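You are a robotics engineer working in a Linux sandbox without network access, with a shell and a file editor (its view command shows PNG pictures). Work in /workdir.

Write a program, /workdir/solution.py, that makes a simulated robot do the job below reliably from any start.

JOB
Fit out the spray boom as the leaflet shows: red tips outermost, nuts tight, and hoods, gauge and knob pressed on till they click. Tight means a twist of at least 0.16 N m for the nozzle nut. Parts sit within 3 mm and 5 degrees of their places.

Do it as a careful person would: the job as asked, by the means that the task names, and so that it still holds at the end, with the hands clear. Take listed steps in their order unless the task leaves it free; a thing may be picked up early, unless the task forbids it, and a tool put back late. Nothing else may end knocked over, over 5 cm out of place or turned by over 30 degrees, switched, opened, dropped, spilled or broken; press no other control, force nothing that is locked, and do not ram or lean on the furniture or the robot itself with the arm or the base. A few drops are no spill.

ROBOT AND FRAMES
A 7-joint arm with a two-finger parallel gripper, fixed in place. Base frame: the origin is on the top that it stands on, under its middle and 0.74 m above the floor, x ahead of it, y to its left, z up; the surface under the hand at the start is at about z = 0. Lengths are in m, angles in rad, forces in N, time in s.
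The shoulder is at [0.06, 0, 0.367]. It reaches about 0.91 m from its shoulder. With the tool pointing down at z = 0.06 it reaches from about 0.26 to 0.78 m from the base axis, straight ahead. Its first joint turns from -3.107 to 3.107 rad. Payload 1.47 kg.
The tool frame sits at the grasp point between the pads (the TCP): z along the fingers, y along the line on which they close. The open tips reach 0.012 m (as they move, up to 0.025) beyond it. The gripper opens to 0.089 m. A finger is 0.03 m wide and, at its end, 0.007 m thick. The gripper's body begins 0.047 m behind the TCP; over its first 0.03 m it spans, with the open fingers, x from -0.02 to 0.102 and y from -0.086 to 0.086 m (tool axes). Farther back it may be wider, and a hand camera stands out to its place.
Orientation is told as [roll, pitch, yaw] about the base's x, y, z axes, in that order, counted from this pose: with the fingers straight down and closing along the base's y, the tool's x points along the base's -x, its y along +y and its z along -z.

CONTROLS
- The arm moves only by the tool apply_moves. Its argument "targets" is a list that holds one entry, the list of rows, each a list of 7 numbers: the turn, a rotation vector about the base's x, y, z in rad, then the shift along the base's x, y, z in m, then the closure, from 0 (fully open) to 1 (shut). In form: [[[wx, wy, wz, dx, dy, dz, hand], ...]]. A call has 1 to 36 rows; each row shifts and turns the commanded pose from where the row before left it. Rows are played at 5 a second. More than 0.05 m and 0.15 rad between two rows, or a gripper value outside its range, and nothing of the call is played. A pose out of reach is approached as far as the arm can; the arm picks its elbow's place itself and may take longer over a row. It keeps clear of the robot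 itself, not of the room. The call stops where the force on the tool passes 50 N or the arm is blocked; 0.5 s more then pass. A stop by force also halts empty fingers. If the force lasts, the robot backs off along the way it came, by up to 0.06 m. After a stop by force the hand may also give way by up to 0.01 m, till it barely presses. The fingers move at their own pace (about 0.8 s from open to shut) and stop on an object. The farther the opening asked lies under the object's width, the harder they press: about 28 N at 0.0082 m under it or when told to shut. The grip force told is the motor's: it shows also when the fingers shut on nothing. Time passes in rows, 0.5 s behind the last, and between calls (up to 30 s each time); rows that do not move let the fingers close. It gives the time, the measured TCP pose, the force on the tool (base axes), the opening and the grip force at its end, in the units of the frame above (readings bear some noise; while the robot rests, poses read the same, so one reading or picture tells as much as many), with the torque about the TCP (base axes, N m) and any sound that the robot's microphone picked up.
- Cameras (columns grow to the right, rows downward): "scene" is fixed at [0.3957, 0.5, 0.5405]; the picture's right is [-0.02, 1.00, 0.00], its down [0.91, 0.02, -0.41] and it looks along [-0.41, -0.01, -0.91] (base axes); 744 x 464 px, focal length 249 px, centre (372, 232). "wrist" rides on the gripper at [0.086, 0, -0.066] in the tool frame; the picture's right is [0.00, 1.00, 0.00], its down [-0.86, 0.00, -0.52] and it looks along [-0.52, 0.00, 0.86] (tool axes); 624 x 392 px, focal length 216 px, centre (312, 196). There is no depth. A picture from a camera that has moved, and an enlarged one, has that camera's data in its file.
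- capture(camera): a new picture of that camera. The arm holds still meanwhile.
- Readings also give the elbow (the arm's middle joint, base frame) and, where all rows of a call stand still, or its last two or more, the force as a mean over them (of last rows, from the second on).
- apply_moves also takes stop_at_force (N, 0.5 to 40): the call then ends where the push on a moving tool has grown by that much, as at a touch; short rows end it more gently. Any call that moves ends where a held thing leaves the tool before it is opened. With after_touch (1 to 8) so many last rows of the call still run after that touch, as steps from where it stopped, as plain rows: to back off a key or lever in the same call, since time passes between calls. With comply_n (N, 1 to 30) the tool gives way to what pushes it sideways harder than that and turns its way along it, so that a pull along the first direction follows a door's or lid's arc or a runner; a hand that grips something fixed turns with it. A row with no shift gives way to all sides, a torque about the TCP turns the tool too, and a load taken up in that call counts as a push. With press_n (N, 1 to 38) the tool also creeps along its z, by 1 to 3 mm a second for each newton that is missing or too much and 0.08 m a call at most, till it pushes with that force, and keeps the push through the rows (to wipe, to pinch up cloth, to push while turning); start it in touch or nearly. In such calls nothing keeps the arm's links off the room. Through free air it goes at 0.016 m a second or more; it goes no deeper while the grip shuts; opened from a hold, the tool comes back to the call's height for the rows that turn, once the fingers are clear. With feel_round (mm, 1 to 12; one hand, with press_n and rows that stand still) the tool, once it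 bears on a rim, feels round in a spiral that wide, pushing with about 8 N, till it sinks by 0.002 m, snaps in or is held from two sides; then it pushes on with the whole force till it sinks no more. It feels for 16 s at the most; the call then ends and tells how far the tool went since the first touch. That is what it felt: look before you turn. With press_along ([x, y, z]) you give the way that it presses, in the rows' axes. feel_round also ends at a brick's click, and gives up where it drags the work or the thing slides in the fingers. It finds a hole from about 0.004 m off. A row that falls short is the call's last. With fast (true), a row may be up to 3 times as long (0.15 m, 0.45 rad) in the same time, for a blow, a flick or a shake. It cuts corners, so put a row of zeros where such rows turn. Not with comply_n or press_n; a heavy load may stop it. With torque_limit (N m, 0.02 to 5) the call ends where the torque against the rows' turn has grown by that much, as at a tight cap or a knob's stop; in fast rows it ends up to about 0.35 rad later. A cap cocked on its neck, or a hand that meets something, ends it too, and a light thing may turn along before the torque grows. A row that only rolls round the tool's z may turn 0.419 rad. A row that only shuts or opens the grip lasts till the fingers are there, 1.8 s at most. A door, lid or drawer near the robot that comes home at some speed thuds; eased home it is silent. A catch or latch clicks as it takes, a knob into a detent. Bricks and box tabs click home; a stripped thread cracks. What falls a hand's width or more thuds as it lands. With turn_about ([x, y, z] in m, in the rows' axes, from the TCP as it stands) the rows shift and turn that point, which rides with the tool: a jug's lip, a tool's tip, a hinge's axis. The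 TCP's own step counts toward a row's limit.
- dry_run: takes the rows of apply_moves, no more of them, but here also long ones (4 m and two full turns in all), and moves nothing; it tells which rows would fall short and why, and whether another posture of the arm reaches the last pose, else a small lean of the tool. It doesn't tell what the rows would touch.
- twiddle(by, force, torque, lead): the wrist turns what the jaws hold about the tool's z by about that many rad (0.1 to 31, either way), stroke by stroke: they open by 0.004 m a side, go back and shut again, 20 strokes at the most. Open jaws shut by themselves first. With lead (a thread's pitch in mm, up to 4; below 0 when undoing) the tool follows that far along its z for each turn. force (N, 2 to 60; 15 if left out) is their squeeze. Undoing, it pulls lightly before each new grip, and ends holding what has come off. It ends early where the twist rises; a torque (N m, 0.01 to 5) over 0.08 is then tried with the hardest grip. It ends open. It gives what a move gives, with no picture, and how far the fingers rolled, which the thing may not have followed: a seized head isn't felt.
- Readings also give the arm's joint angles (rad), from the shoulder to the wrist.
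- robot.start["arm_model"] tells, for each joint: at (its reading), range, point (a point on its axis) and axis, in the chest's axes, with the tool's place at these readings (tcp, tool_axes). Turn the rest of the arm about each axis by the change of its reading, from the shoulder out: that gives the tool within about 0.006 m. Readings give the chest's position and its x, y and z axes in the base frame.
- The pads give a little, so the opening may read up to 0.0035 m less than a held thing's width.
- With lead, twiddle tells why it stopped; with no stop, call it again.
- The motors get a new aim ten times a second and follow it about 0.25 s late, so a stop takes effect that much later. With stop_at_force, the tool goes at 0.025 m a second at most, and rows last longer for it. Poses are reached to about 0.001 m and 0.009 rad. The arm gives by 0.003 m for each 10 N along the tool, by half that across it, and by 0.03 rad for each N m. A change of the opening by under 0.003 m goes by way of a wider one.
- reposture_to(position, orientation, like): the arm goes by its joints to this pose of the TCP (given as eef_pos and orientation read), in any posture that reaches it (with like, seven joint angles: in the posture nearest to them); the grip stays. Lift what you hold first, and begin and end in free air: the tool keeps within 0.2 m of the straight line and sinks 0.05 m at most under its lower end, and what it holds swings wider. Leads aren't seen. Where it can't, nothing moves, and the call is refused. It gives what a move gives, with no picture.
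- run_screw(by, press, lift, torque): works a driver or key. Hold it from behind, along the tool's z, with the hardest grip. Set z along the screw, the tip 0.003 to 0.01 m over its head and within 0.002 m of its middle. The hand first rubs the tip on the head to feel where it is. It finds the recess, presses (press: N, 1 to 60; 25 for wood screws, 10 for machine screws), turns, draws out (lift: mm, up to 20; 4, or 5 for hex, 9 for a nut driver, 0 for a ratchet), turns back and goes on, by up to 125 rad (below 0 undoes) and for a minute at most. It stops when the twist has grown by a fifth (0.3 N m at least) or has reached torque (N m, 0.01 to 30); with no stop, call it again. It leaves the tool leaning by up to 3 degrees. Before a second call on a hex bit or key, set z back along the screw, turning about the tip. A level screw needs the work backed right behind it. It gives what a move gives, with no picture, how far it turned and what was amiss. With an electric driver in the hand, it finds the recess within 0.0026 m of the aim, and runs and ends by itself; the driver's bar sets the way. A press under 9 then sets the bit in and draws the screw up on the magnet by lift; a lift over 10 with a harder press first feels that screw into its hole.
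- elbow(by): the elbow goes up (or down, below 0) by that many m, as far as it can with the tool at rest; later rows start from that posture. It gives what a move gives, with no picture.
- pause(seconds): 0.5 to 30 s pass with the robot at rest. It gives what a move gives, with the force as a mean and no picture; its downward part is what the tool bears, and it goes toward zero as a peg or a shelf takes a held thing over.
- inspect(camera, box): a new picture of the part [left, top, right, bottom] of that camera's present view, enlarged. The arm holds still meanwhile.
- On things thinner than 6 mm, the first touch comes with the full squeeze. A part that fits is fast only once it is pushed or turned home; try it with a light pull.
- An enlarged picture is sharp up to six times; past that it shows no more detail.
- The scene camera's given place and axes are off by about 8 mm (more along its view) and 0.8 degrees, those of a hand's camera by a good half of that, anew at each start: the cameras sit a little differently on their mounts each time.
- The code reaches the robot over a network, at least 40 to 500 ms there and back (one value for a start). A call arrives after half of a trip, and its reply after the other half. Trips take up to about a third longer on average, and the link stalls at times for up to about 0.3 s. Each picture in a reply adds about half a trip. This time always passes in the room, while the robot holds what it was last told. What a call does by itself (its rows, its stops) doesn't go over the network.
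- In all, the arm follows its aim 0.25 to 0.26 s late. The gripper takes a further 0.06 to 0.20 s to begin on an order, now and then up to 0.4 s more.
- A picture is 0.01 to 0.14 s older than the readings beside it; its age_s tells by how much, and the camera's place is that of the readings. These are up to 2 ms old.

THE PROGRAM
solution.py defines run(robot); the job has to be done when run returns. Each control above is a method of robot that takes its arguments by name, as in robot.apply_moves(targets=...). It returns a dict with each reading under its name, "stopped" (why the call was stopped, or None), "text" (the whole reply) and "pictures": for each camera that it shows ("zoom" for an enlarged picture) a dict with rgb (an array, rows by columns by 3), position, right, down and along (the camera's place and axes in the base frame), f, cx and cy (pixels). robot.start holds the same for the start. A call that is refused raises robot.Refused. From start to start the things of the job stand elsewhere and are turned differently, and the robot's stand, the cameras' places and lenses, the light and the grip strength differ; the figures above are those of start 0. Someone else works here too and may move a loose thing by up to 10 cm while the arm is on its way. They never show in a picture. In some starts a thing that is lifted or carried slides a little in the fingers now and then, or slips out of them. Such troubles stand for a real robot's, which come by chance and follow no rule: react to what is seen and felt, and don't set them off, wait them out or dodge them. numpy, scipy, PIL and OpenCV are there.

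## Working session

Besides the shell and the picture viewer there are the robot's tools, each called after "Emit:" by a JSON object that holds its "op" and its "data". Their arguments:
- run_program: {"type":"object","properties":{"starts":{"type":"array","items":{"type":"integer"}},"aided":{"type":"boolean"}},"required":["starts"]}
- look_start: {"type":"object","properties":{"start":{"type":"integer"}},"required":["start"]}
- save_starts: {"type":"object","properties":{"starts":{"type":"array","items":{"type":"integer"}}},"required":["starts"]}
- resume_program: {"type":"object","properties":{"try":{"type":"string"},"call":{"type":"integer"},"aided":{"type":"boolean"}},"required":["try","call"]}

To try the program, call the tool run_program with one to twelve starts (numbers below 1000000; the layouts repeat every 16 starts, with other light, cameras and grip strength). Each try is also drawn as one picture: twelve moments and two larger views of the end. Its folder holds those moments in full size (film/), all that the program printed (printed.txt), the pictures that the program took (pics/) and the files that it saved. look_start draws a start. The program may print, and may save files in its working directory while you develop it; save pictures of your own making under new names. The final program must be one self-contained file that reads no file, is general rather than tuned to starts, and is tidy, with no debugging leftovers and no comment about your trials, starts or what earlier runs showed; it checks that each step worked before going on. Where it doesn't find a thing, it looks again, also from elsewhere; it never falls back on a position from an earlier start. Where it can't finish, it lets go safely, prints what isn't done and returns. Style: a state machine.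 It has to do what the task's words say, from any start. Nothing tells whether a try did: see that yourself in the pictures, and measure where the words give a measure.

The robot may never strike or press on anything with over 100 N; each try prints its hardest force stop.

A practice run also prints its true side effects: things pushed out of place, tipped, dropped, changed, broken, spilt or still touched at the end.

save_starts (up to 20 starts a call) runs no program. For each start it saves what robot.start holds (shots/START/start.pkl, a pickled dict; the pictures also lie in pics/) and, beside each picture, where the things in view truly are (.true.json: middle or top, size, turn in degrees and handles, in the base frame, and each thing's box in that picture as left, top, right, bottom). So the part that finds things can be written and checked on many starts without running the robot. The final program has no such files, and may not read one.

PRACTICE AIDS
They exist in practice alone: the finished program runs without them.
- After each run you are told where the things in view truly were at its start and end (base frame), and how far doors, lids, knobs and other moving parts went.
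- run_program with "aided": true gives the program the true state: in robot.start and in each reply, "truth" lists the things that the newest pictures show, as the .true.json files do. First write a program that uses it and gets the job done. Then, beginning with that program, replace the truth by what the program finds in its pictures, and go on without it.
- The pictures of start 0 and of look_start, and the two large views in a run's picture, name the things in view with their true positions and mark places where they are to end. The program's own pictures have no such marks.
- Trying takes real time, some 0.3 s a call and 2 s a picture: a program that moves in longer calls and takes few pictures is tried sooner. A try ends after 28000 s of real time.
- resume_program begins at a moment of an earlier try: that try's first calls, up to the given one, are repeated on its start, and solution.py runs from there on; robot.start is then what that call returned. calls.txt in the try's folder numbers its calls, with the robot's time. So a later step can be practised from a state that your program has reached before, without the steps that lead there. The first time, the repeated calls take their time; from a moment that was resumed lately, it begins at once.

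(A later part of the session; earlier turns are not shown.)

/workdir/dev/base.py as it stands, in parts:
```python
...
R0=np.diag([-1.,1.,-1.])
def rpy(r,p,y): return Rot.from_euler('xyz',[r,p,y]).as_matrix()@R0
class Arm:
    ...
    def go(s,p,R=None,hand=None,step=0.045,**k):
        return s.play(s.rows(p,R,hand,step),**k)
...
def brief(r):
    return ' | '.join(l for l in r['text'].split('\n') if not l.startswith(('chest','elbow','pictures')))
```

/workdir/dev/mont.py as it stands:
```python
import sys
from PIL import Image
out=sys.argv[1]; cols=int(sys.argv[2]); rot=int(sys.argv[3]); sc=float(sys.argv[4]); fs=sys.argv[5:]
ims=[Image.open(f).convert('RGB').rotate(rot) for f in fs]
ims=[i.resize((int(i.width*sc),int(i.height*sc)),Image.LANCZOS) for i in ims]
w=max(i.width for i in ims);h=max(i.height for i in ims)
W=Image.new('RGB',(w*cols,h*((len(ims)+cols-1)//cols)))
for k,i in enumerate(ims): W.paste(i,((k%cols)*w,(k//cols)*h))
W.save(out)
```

View /workdir/v/a.png

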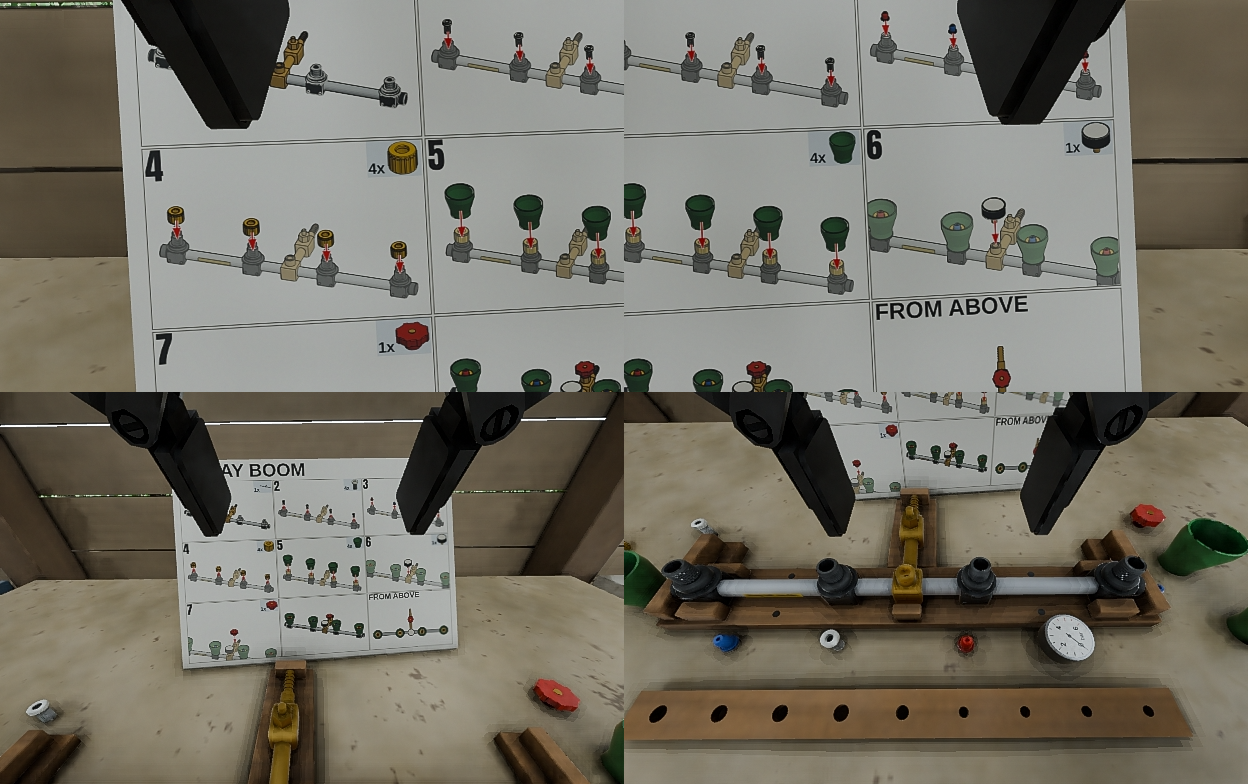

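```bash
cd /workdir; cat >> dev/base.py <<'EOF'
class Cam:
    def __init__(s,robot):
        st=robot.start; w=st['pictures']['wrist']; R=rpy(*st['orientation'])
        s.t=R.T@(w['position']-np.array(st['eef_pos'])); s.M=R.T@np.stack([w['right'],w['down'],w['along']],1); s.f=w['f']; s.c=np.array([w['cx'],w['cy']]); s.r=robot
    def zoom(s,a,P,z=6):
        R=rpy(*a.last['orientation']); q=(R@s.M).T@(np.array(P)-np.array(a.last['eef_pos'])-R@s.t)
        u=s.c+s.f*q[:2]/q[2]; h=s.c/z; u=np.clip(u,h,2*s.c-h)
        return s.r.inspect(camera='wrist',box=[int(round(v)) for v in (*(u-h),*(u+h))])
EOF
cat > dev/e2.py <<'EOF'
def run(robot):
    a=Arm(robot); c=Cam(robot)
    r=a.go([0.42,0.25,0.33],rpy(0,-0.65,0)); print(brief(r))
    r=robot.capture(camera='wrist')
    for y in (0,1):
      for x in (0,1):
        robot.inspect(camera='wrist',box=[170+x*125,35+y*95,330+x*125,135+y*95])
    r=a.go([0.33,0.42,0.20],rpy(0,-0.5,0)); print(brief(r))
    r=a.go([0.26,0.50,0.14],rpy(0,-0.9,0)); print(brief(r))
    r=robot.capture(camera='wrist')
    for P in ([0.277,0.463,0.01],[0.337,0.58,0.025],[0.434,0.567,0.013],[0.407,0.682,0.011],[0.33,0.49,0.06]):
        c.zoom(a,P,5)
    r=a.go([0.33,0.42,0.20],rpy(0,-0.9,-0.5)); print(brief(r))
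    r=a.go([0.33,0.40,0.16],rpy(0,-0.9,-0.9)); print(brief(r))
    r=robot.capture(camera='wrist')
    for P in ([0.273,0.132,0.018],[0.451,-0.045,0.01],[0.275,0.221,0.01],[0.276,0.353,0.013],[0.33,0.28,0.05],[0.405,0.28,0.05],[0.33,0.35,0.06]):
        c.zoom(a,P,6)
EOF
cat dev/base.py dev/e2.py > solution.py
```

```text
(no output)
```

Emit:
{"op": "run_program", "data": {"starts": [0]}}

```text
start 0: the program ran to its end; ended at 15 s after 24 calls; force stops 0; side effects: none; picture: runs/005_start0/film.png
truly, at the start (base frame, m): gauze strainer middle [0.434, 0.567, 0.013], turned -162.0 degrees; red spray tip middle [0.09, 0.33, 0.01], turned 85.0 degrees; gauze strainer middle [0.188, 0.746, 0.013], turned 49.0 degrees; blue spray tip middle [0.277, 0.463, 0.01], turned 63.0 degrees; gauze strainer middle [0.276, 0.353, 0.013], turned -41.0 degrees; gauze strainer middle [0.156, 0.345, 0.013], turned -23.0 degrees; red spray tip middle [0.275, 0.221, 0.01], turned 106.0 degrees; nozzle nut middle [0.407, 0.682, 0.011], turned -34.0 degrees; drift hood middle [0.337, 0.58, 0.025], turned 124.0 degrees; nozzle nut middle [0.154, 0.701, 0.011], turned -168.0 degrees; drift hood middle [0.112, 0.426, 0.025], turned 133.0 degrees; nozzle nut middle [0.266, -0.221, 0.011], turned 39.0 degrees; drift hood middle [0.378, -0.055, 0.025], turned -90.0 degrees; nozzle nut middle [0.224, -0.165, 0.011], turned -175.0 degrees; drift hood middle [0.289, -0.083, 0.025], turned -106.0 degrees; pressure gauge middle [0.273, 0.132, 0.018], turned -2.0 degrees
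truly, at the end (base frame, m): gauze strainer middle [0.434, 0.567, 0.013], turned -162.0 degrees; red spray tip middle [0.09, 0.33, 0.01], turned 85.0 degrees; gauze strainer middle [0.188, 0.746, 0.013], turned 49.0 degrees; gauze strainer middle [0.276, 0.353, 0.013], turned -41.0 degrees; red spray tip middle [0.275, 0.221, 0.01], turned 106.0 degrees; nozzle nut middle [0.407, 0.682, 0.011], turned -34.0 degrees; drift hood middle [0.337, 0.58, 0.025], turned 124.0 degrees; nozzle nut middle [0.154, 0.701, 0.011], turned -168.0 degrees; drift hood middle [0.112, 0.426, 0.025], turned 133.0 degrees; nozzle nut middle [0.266, -0.221, 0.011], turned 39.0 degrees; drift hood middle [0.378, -0.055, 0.025], turned -90.0 degrees; nozzle nut middle [0.224, -0.165, 0.011], turned -175.0 degrees; drift hood middle [0.289, -0.083, 0.025], turned -106.0 degrees; pressure gauge middle [0.273, 0.132, 0.018], turned -2.0 degrees; tap knob middle [0.451, -0.045, 0.01], turned 104.0 degrees; boom pipe middle [0.393, 0.28, 0.041], turned -90.0 degrees
t: 3.4 | eef_pos: [0.4198, 0.2502, 0.3291] | orientation: [0.002, -0.646, -0.002] | force: [-0.3, -0.5, -0.6] | wrist_torque: [0.0, -0.02, 0.03] | finger_gap: 0.0888 | gripper_force: 0.0 | joint angles: [0.99, -0.374, -0.244, 2.566, -0.937, 0.644, -1.71] | joints allow a turn about the tool's z of: [5.76, -1.396]
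t: 7.1 | eef_pos: [0.3304, 0.419, 0.2002] | orientation: [0.003, -0.502, -0.002] | force: [0.3, -0.2, -0.4] | wrist_torque: [-0.01, 0.0, 0.0] | finger_gap: 0.0888 | gripper_force: 0.0 | joint angles: [1.134, 0.195, -0.017, 2.271, -0.845, 0.613, -1.332] | joints allow a turn about the tool's z of: [5.411, -1.745]
t: 8.5 | eef_pos: [0.2615, 0.4994, 0.1395] | orientation: [0.005, -0.899, -0.002] | force: [0.9, -0.4, 0.6] | wrist_torque: [-0.03, -0.02, -0.01] | finger_gap: 0.0888 | gripper_force: 0.1 | joint angles: [1.52, 0.569, -0.054, 2.007, -1.218, 0.942, -0.712] | joints allow a turn about the tool's z of: [3.84, -2.269]
t: 11.4 | eef_pos: [0.3311, 0.4188, 0.1995] | orientation: [0.002, -0.899, -0.502] | force: [-0.6, 0.0, 0.3] | wrist_torque: [0.03, 0.02, 0.01] | finger_gap: 0.0888 | gripper_force: 0.1 | joint angles: [1.412, 0.469, -0.087, 1.962, -0.899, 1.203, -0.752] | joints allow a turn about the tool's z of: [4.363, -2.269]
t: 12.8 | eef_pos: [0.3306, 0.3992, 0.1602] | orientation: [0.007, -0.899, -0.904] | force: [-0.7, 0.5, -0.9] | wrist_torque: [0.01, 0.01, -0.03] | finger_gap: 0.0888 | gripper_force: 0.0 | joint angles: [1.37, 0.675, -0.094, 1.73, -0.654, 1.388, -0.618] | joints allow a turn about the tool's z of: [4.712, -2.618]
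```

```bash
cd /workdir; P=runs/005_start0/pics; ls $P/*.png; F=($(ls $P/*.png)); python3 dev/mont.py v/a.png 2 180 1 ${F[6]} ${F[5]} ${F[4]} ${F[3]};  python3 dev/mont.py v/b.png 2 180 1 ${F[@]:7:6}; python3 dev/mont.py v/c.png 2 180 1 ${F[@]:13:8}
```

```text
runs/005_start0/pics/000_scene.png
runs/005_start0/pics/000_wrist.png
runs/005_start0/pics/002_wrist.png
runs/005_start0/pics/003_zoom.png
runs/005_start0/pics/004_zoom.png
runs/005_start0/pics/005_zoom.png
runs/005_start0/pics/006_zoom.png
runs/005_start0/pics/010_wrist.png
runs/005_start0/pics/011_zoom.png
runs/005_start0/pics/012_zoom.png
runs/005_start0/pics/013_zoom.png
runs/005_start0/pics/014_zoom.png
runs/005_start0/pics/015_zoom.png
runs/005_start0/pics/019_wrist.png
runs/005_start0/pics/020_zoom.png
runs/005_start0/pics/021_zoom.png
runs/005_start0/pics/022_zoom.png
runs/005_start0/pics/023_zoom.png
runs/005_start0/pics/024_zoom.png
runs/005_start0/pics/025_zoom.png
runs/005_start0/pics/026_zoom.png
```

View /workdir/v/a.png

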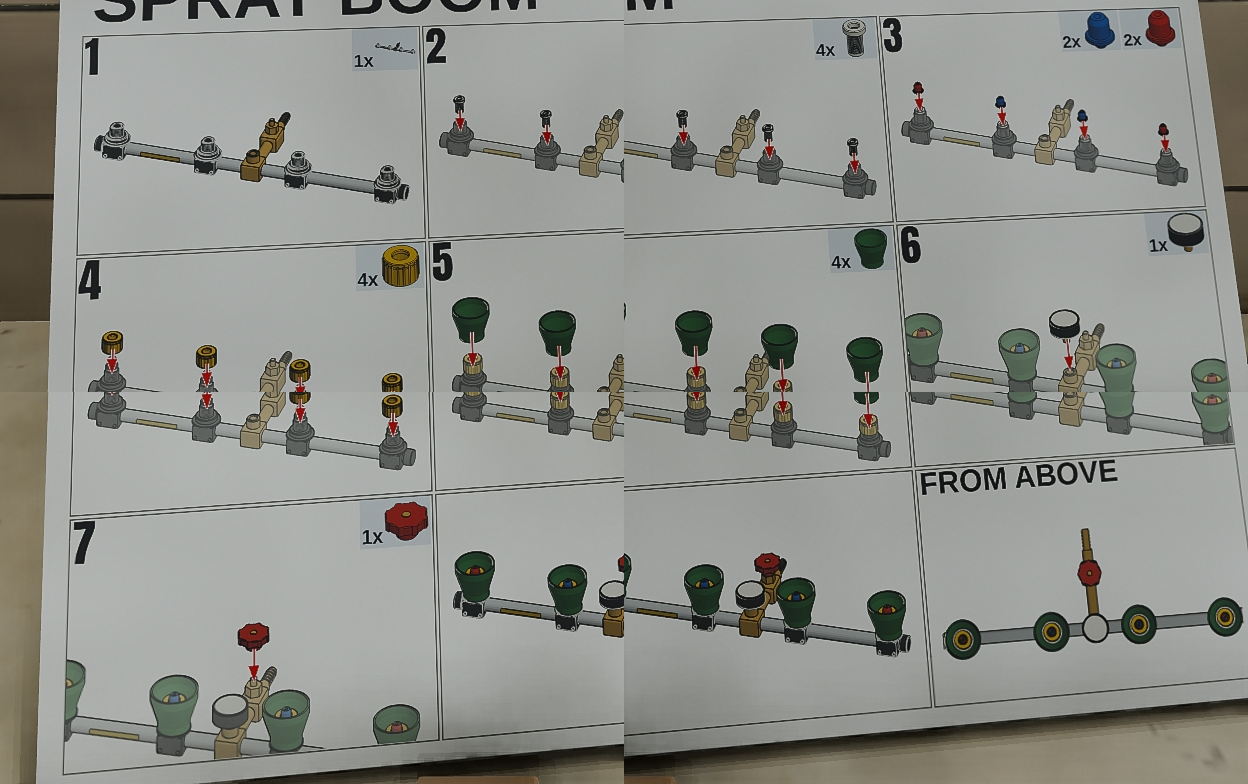

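View /workdir/v/b.png

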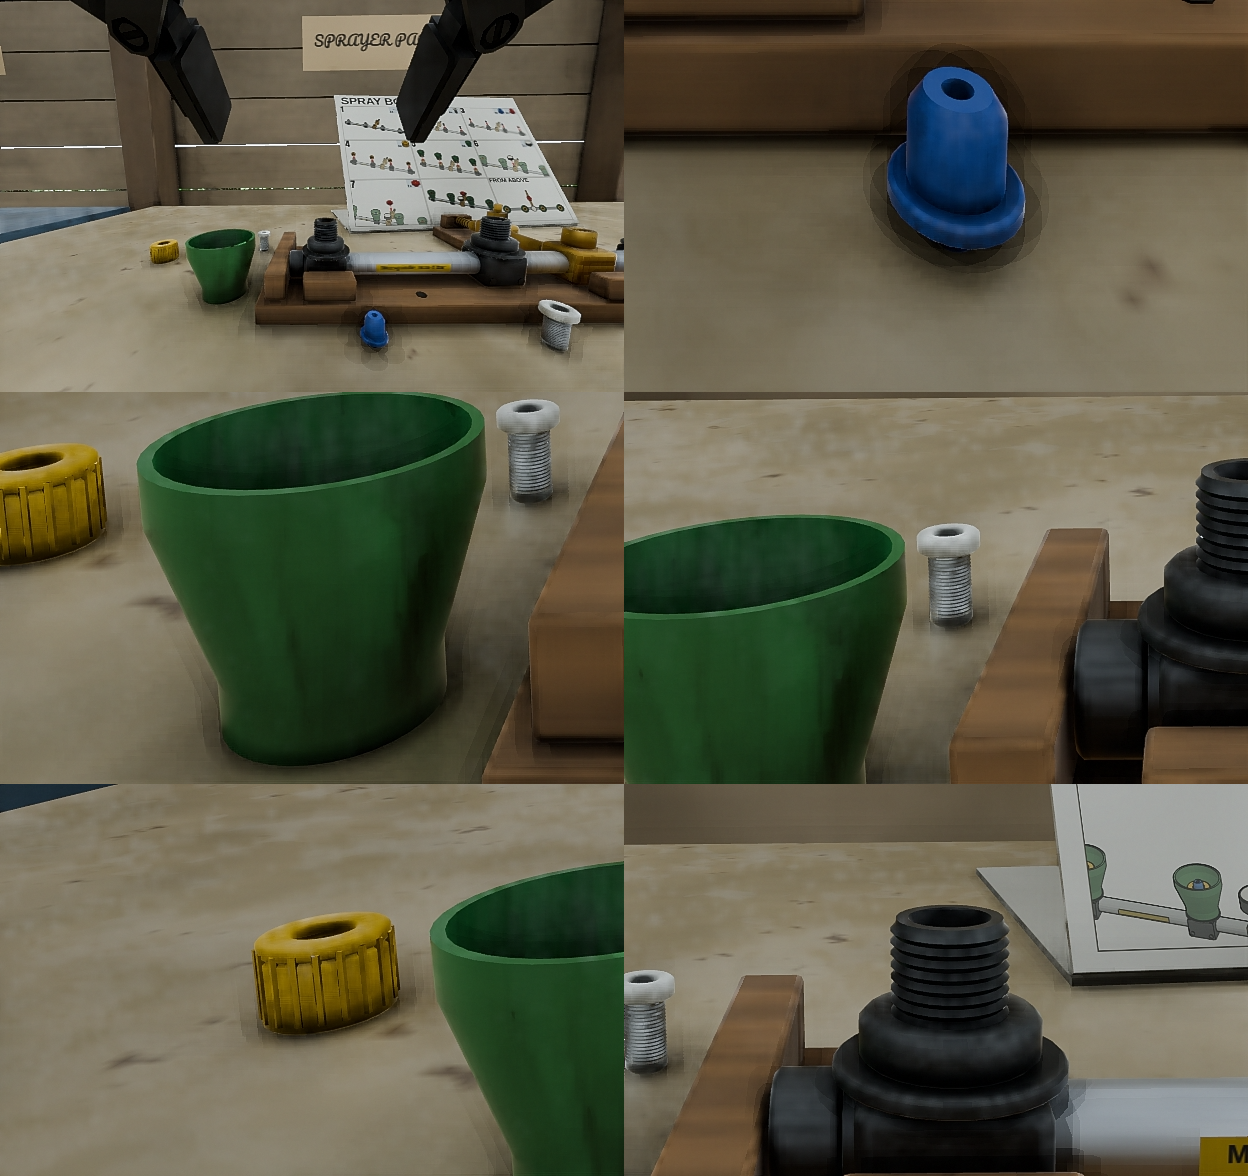

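View /workdir/v/c.png

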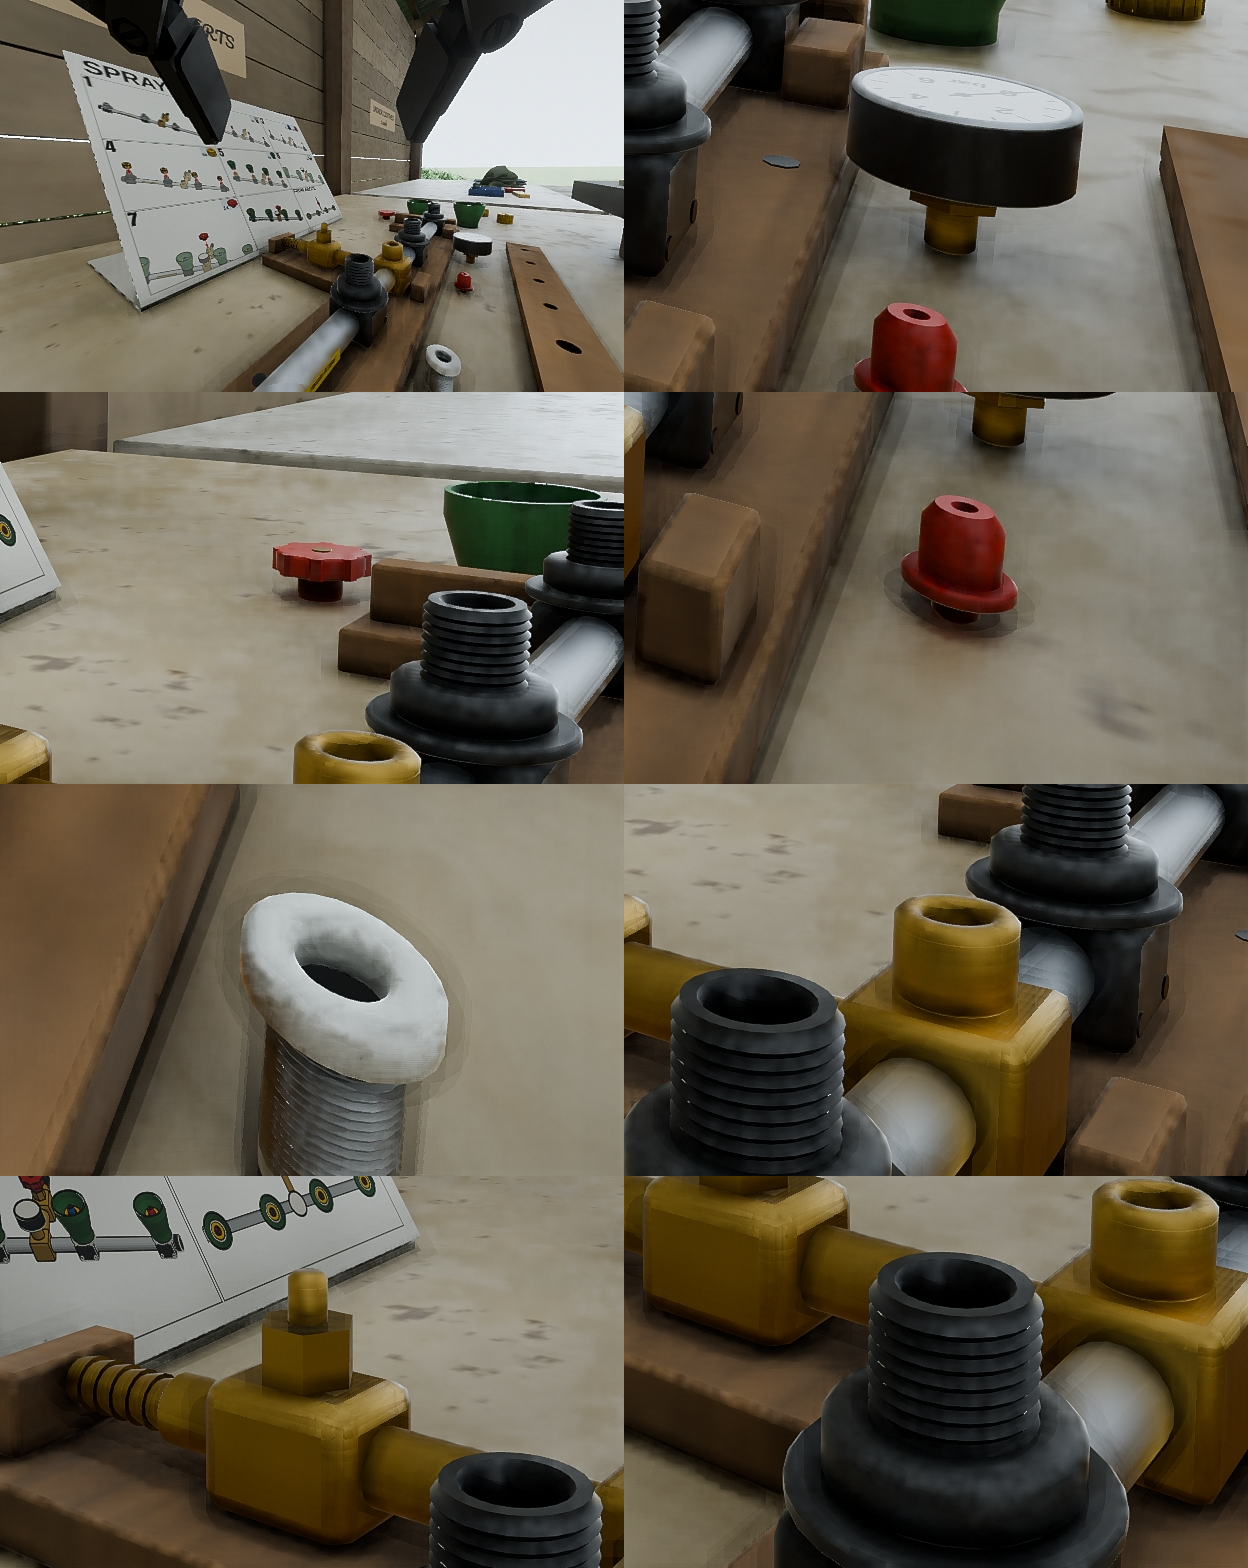

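```bash
cd /workdir
cat > dev/lay.py <<'EOF'
import pickle,json,numpy as np,cv2
S=330
W=np.zeros((4*400,4*400,3),np.uint8)
for i in range(16):
    s=pickle.load(open(f'shots/{i}/start.pkl','rb'))
    seen={}
    for c in ['scene','wrist']:
        for x in json.load(open(f'shots/{i}/pics/000_{c}.true.json'))['things']:
            seen[(x['name'],tuple(x.get('centre',x.get('top',[]))))]=x
    d=sorted((round(float(np.hypot(k[1][0]-.06,k[1][1])),3),k[0].split()[-1],k[1][:2]) for k in seen)
    print(i,len(d),s['eef_pos'],s['orientation'],s['pictures']['wrist']['f'],s['arm_model']['point'][0],s['chest position'][2],d[:2],d[-2:],[(x['name'],x.get('centre'),x['size'],x['yaw']) for x in seen.values() if x['name'].split()[-1] not in('tip','hood','nut','strainer','gauge','knob')],{x['tilt'] for x in seen.values()})
    p=s['pictures']['scene']; u,v=np.meshgrid(np.arange(400),np.arange(400))
    P=np.stack([0.95-v/S*1.1,0.8-u/S*1.25,0*u],-1)-p['position']; z=P@p['along']
    im=cv2.remap(p['rgb'],(p['cx']+p['f']*(P@p['right'])/z).astype('f'),(p['cy']+p['f']*(P@p['down'])/z).astype('f'),1)
    c=(int(.8*S/1.25),int(.89*S/1.1)); cv2.circle(im,c,3,(255,0,0),-1); cv2.putText(im,str(i),(5,20),0,.7,(255,255,0),2)
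    W[i//4*400:i//4*400+400,i%4*400:i%4*400+400]=im
cv2.imwrite('v/a.png',W[...,::-1])
EOF
python3 dev/lay.py
```

```text
0 16 [0.0311, 0.4586, 0.2979] [0.0, 0.0, 0.0] 215.5 [0.06, 0.0, 0.0] 0.3669 [(0.233, 'nut', (0.224, -0.165)), (0.244, 'hood', (0.289, -0.083))] [(0.757, 'strainer', (0.188, 0.746)), (0.765, 'nut', (0.407, 0.682))] [] {0}
1 16 [0.4581, 0.0665, 0.2642] [0.0, 0.0, 0.0] 215.5 [0.06, 0.0, 0.0] 0.3669 [(0.142, 'knob', (0.192, 0.053)), (0.233, 'hood', (0.057, -0.233))] [(0.696, 'hood', (0.742, 0.137)), (0.699, 'nut', (0.688, 0.308))] [] {0}
2 16 [0.2618, 0.3412, 0.3602] [0.0, 0.0, 0.0] 215.5 [0.06, 0.0, 0.0] 0.3669 [(0.137, 'nut', (0.179, 0.067)), (0.208, 'tip', (0.134, -0.194))] [(0.687, 'strainer', (0.716, 0.205)), (0.781, 'hood', (0.81, 0.217))] [] {0}
3 16 [0.4386, 0.2634, 0.3709] [0.0, 0.0, 0.0] 215.5 [0.06, 0.0, 0.0] 0.3669 [(0.153, 'nut', (0.088, -0.15)), (0.179, 'tip', (0.212, -0.094))] [(0.714, 'hood', (0.695, 0.326)), (0.754, 'hood', (0.776, 0.235))] [] {0}
4 16 [0.4334, -0.1624, 0.3054] [0.0, 0.0, 0.0] 215.5 [0.06, 0.0, 0.0] 0.3669 [(0.206, 'hood', (-0.005, -0.195)), (0.225, 'nut', (0.095, -0.222))] [(0.671, 'nut', (0.625, -0.362)), (0.733, 'nut', (0.77, -0.181))] [] {0, 104, 21}
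5 16 [0.4628, -0.0014, 0.3026] [0.0, 0.0, 0.0] 215.5 [0.06, 0.0, 0.0] 0.3671 [(0.201, 'nut', (0.126, -0.19)), (0.222, 'tip', (0.207, -0.166))] [(0.674, 'strainer', (0.668, 0.292)), (0.756, 'nut', (0.797, 0.17))] [] {0, 104}
6 16 [0.46, 0.0513, 0.3261] [0.0, 0.0, 0.0] 215.5 [0.06, 0.0, 0.0] 0.3671 [(0.152, 'tip', (0.205, 0.044)), (0.297, 'nut', (0.122, -0.29))] [(0.726, 'nut', (0.786, 0.015)), (0.752, 'nut', (0.799, 0.137))] [] {0}
7 16 [0.3783, -0.3248, 0.3474] [0.0, 0.0, 0.002] 215.5 [0.06, 0.0, 0.0] 0.367 [(0.217, 'nut', (-0.058, -0.182)), (0.265, 'nut', (0.091, -0.263))] [(0.731, 'nut', (0.78, -0.129)), (0.737, 'hood', (0.682, -0.396))] [] {0}
8 16 [0.2396, 0.4422, 0.3474] [0.0, 0.0, 0.0] 215.5 [0.06, 0.0, 0.0] 0.367 [(0.124, 'tip', (0.182, -0.02)), (0.186, 'nut', (0.235, -0.062))] [(0.714, 'hood', (0.357, 0.649)), (0.807, 'hood', (0.468, 0.696))] [] {0}
9 16 [0.2896, 0.3031, 0.2675] [0.0, 0.0, 0.0] 215.5 [0.06, 0.0, 0.0] 0.3671 [(0.112, 'tip', (0.15, -0.067)), (0.236, 'hood', (0.059, -0.236))] [(0.708, 'hood', (0.737, 0.208)), (0.779, 'hood', (0.774, 0.312))] [] {0}
10 16 [0.4504, 0.2872, 0.2917] [0.0, 0.0, 0.0] 215.5 [0.06, 0.0, 0.0] 0.3671 [(0.227, 'tip', (0.284, 0.034)), (0.252, 'tip', (0.099, 0.249))] [(0.687, 'strainer', (0.454, 0.563)), (0.731, 'strainer', (0.323, 0.682))] [] {0}
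11 16 [-0.169, 0.431, 0.3047] [0.0, 0.0, 0.0] 215.5 [0.06, 0.0, 0.0] 0.367 [(0.201, 'hood', (0.22, -0.122)), (0.227, 'strainer', (0.268, 0.092))] [(0.627, 'strainer', (0.169, 0.617)), (0.7, 'hood', (0.415, 0.603))] [] {0, 104}
12 16 [0.2282, -0.2991, 0.2766] [0.0, 0.0, 0.0] 215.5 [0.06, 0.0, 0.0] 0.367 [(0.21, 'strainer', (0.208, -0.149)), (0.254, 'strainer', (0.3, -0.082))] [(0.59, 'nut', (0.544, 0.338)), (0.684, 'hood', (0.656, 0.336))] [] {0}
13 16 [0.1419, 0.3353, 0.3292] [0.0, 0.0, -0.002] 215.5 [0.06, 0.0, 0.0] 0.3671 [(0.2, 'hood', (0.221, -0.119)), (0.235, 'tip', (0.247, 0.142))] [(0.738, 'nut', (0.432, 0.637)), (0.75, 'hood', (0.212, 0.734))] [] {0}
14 16 [0.4094, -0.2162, 0.3236] [0.0, 0.0, 0.0] 215.5 [0.06, 0.0, 0.0] 0.3667 [(0.138, 'strainer', (0.195, -0.03)), (0.171, 'tip', (0.229, 0.026))] [(0.612, 'hood', (0.616, 0.256)), (0.71, 'strainer', (0.738, 0.21))] [] {0}
15 16 [0.3383, 0.1541, 0.3538] [0.0, 0.0, 0.0] 215.5 [0.06, 0.0, 0.0] 0.367 [(0.118, 'tip', (0.17, -0.044)), (0.205, 'tip', (0.156, -0.181))] [(0.739, 'strainer', (0.789, 0.121)), (0.781, 'nut', (0.767, 0.331))] [] {0}
```

View /workdir/v/a.png

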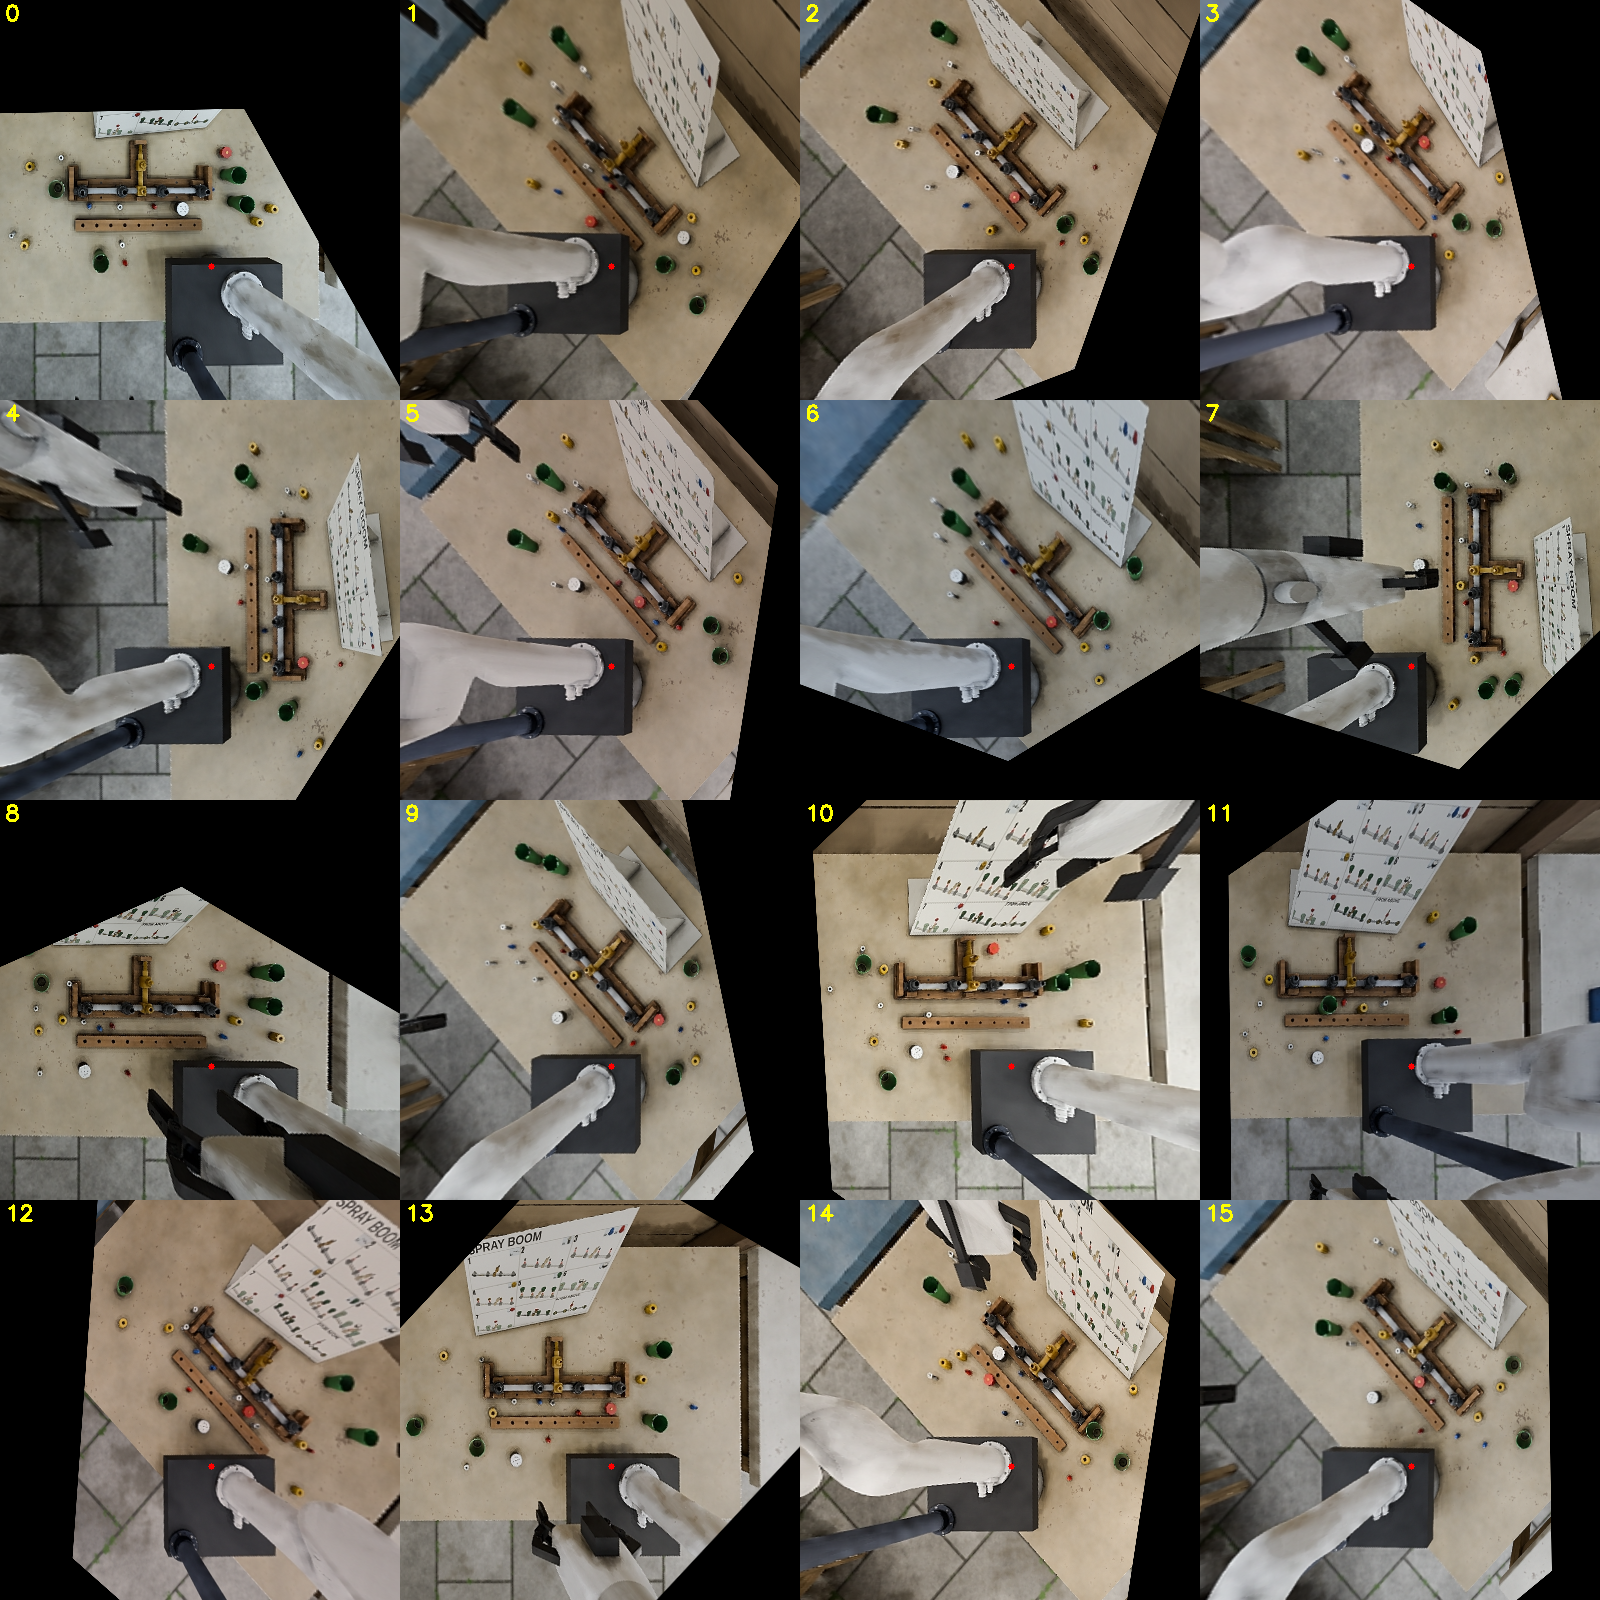

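```bash
cd /workdir; cat > dev/lay2.py <<'EOF'
import pickle,json,numpy as np,cv2
ims=[]
for i in range(16):
    s=pickle.load(open(f'shots/{i}/start.pkl','rb'))
    for c in ['scene','wrist']:
        for x in json.load(open(f'shots/{i}/pics/000_{c}.true.json'))['things']:
            if x['tilt'] or x['foot_top_z'][0]>0.001 or (np.hypot(x['centre'][0]-.06,x['centre'][1])<.125 and c=='scene'):
                print(i,c,x)
                if 'box' in x:
                    b=x['box']; u,v=(b[0]+b[2])/2,(b[1]+b[3])/2
                    ims.append(cv2.resize(cv2.getRectSubPix(s['pictures'][c]['rgb'],(80,80),(u,v)),(280,280),interpolation=cv2.INTER_CUBIC))
while len(ims)%5: ims.append(ims[0]*0)
cv2.imwrite('v/a.png',np.vstack([np.hstack(ims[k:k+5]) for k in range(0,len(ims),5)])[...,::-1])
p=pickle.load(open(f'shots/0/start.pkl','rb'))['pictures']['scene']
def hit(p,u,v,z):
    d=p['along']+p['right']*(u-p['cx'])/p['f']+p['down']*(v-p['cy'])/p['f']; return (p['position']+d*(z-p['position'][2])/d[2]).round(3)
for uv in [(73,198),(245,201),(263,106),(126,105),(240,117),(146,170)]: print(hit(p,*uv,.1))
for z in (.08,.07,.06): print(hit(p,86,206,z))
EOF
python3 dev/lay2.py
```

```text
4 scene {'name': 'gauze strainer', 'centre': [0.385, -0.162, 0.018], 'size': [0.017, 0.017, 0.025], 'yaw': -138.0, 'tilt': 21, 'foot_top_z': [0.003, 0.034], 'box': [324, 226, 329, 234]}
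4 scene {'name': 'red spray tip', 'centre': [0.274, -0.12, 0.007], 'size': [0.016, 0.016, 0.02], 'yaw': -2.0, 'tilt': 104, 'foot_top_z': [-0.006, 0.02]}
4 wrist {'name': 'gauze strainer', 'centre': [0.385, -0.162, 0.018], 'size': [0.017, 0.017, 0.025], 'yaw': -138.0, 'tilt': 21, 'foot_top_z': [0.003, 0.034], 'box': [308, 91, 322, 105]}
4 wrist {'name': 'red spray tip', 'centre': [0.274, -0.12, 0.007], 'size': [0.016, 0.016, 0.02], 'yaw': -2.0, 'tilt': 104, 'foot_top_z': [-0.006, 0.02], 'box': [340, 0, 357, 10]}
5 scene {'name': 'red spray tip', 'centre': [0.335, -0.024, 0.007], 'size': [0.016, 0.016, 0.02], 'yaw': 69.0, 'tilt': 104, 'foot_top_z': [-0.006, 0.02], 'box': [439, 217, 447, 224]}
5 wrist {'name': 'red spray tip', 'centre': [0.335, -0.024, 0.007], 'size': [0.016, 0.016, 0.02], 'yaw': 69.0, 'tilt': 104, 'foot_top_z': [-0.006, 0.02], 'box': [287, 20, 301, 38]}
8 scene {'name': 'blue spray tip', 'centre': [0.182, -0.02, 0.01], 'size': [0.016, 0.016, 0.02], 'yaw': 73.0, 'tilt': 0, 'foot_top_z': [0.0, 0.02], 'box': [171, 211, 180, 218]}
9 scene {'name': 'red spray tip', 'centre': [0.15, -0.067, 0.01], 'size': [0.016, 0.016, 0.02], 'yaw': -12.0, 'tilt': 0, 'foot_top_z': [0.0, 0.02], 'box': [300, 273, 308, 281]}
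11 scene {'name': 'red spray tip', 'centre': [0.274, 0.24, 0.007], 'size': [0.016, 0.016, 0.02], 'yaw': -98.0, 'tilt': 104, 'foot_top_z': [-0.003, 0.018], 'box': [277, 243, 286, 250]}
11 wrist {'name': 'red spray tip', 'centre': [0.274, 0.24, 0.007], 'size': [0.016, 0.016, 0.02], 'yaw': -98.0, 'tilt': 104, 'foot_top_z': [-0.003, 0.018], 'box': [237, 291, 244, 299]}
15 scene {'name': 'red spray tip', 'centre': [0.17, -0.044, 0.01], 'size': [0.016, 0.016, 0.02], 'yaw': -49.0, 'tilt': 0, 'foot_top_z': [0.0, 0.02], 'box': [293, 238, 299, 245]}
[ 0.131 -0.123  0.1  ]
[0.132 0.234 0.1  ]
[-0.145  0.217  0.1  ]
[-0.143 -0.129  0.1  ]
[-0.106  0.168  0.1  ]
[0.057 0.    0.1  ]
[ 0.138 -0.113  0.08 ]
[ 0.132 -0.127  0.07 ]
[ 0.127 -0.14   0.06 ]
```

View /workdir/v/a.png

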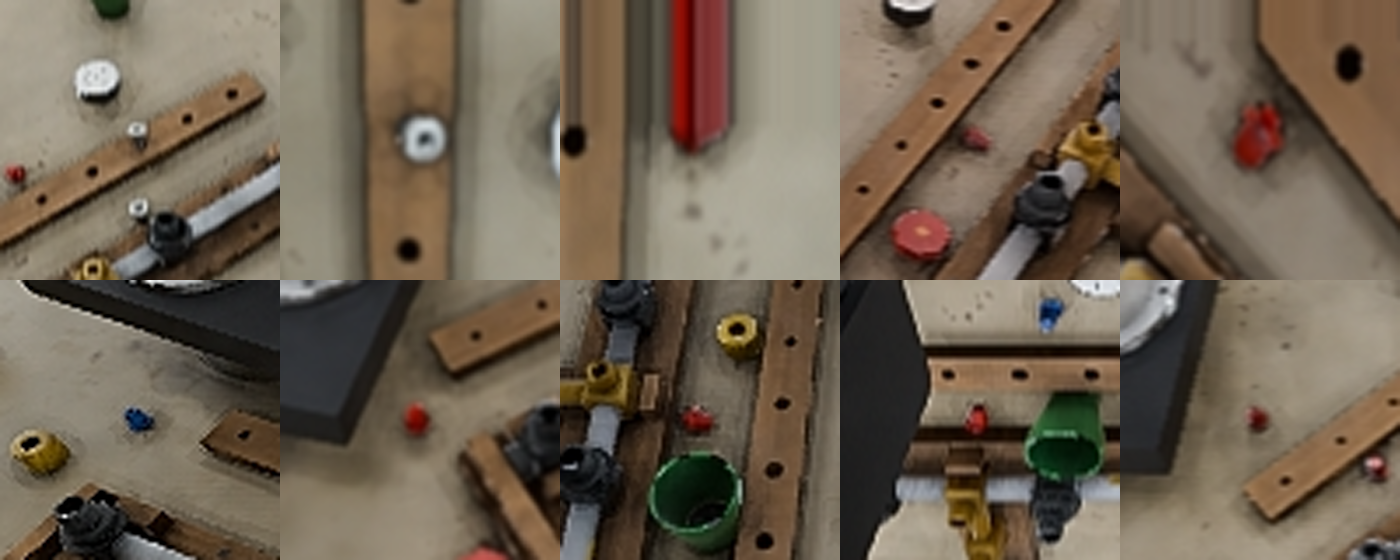

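```bash
cd /workdir
cat > dev/e3.py <<'EOF'
def lean(az,th,spin):
    # tool z leans by th toward azimuth az; spin 0: camera on the side away from az
    return Rot.from_euler('z',az).as_matrix()@Rot.from_euler('y',-th).as_matrix()@Rot.from_euler('z',spin).as_matrix()@R0
def run(robot):
    a=Arm(robot); c=Cam(robot)
    for p,R in [([0.33,0.28,0.25],rpy(0,0.3,0)),([0.33,0.42,0.16],rpy(0,0,0)),([0.33,0.42,0.16],rpy(0,0,1.2)),([0.33,0.42,0.16],rpy(0,0,2.4)),([0.30,0.42,0.16],rpy(0,0,3.3)),([0.33,0.28,0.16],rpy(0,0.3,1.6)),([0.35,0.28,0.16],rpy(0,0.5,0)),([0.35,0.12,0.16],rpy(0,0.3,0)),([0.35,0.10,0.16],rpy(0,0,-1.2)),([0.35,0.10,0.16],rpy(0,0,1.4)),([0.25,0.0,0.25],rpy(0,0.7,0))]:
        r=a.go(p,R); a.go(p,R); print(brief(a.last)[:330]); robot.capture(camera='wrist')
    a.go([0.35,0.0,0.2],rpy(0,0,1.5)); a.go([0.35,0.0,0.2],rpy(0,0,2.9))
    for p,R in [([0.165,-0.067,0.03],lean(2.9,th,0)) for th in (0,.3,.6,.8)]+[([0.165,-0.067,0.03],lean(2.9,th,3.1)) for th in (0,.3,.6,.8)]+[([x,0,0.04],rpy(0,0,y)) for x in (0.2,0.23,0.26) for y in (0,1.57,2.9)]+[([x,0.0,0.04],lean(0,th,0)) for x in (.8,.84,.87) for th in (0,.2,.4,.6)]:
        P,Q=a.p,a.R
        rows=a.rows(p,R,step=1,turn=1); a.p,a.R=P,Q
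        try:
            r=robot.dry_run(targets=[[[float(v) for v in r] for r in rows]]); print(p,R[:,2].round(2),R[:,0].round(2),r['text'])
        except Exception as e: print(e)
    print(r)
    a.go([0.25,0.5,0.33],rpy(0,0,0))
    sc=robot.start['pictures']['scene']
    for R,h in ((rpy(0,0.5,0),0),(rpy(0,0.5,0),0.8),(lean(0,-.5,1.57),0.8),(lean(0,-.5,3.14),0.8)):
        a.go([0.15,0.5,0.33],R,h); a.go(a.p); print(brief(a.last)[:200])
        q=a.p-R[:,2]*0.08-sc['position']; u=sc['cx']+sc['f']*(q@sc['right'])/(q@sc['along']); v=sc['cy']+sc['f']*(q@sc['down'])/(q@sc['along'])
        robot.inspect(camera='scene',box=[int(u-190),max(0,int(v-120)),int(u+190),int(v+120)])
EOF
cat dev/base.py dev/e3.py > solution.py
```

```text
(no output)
```

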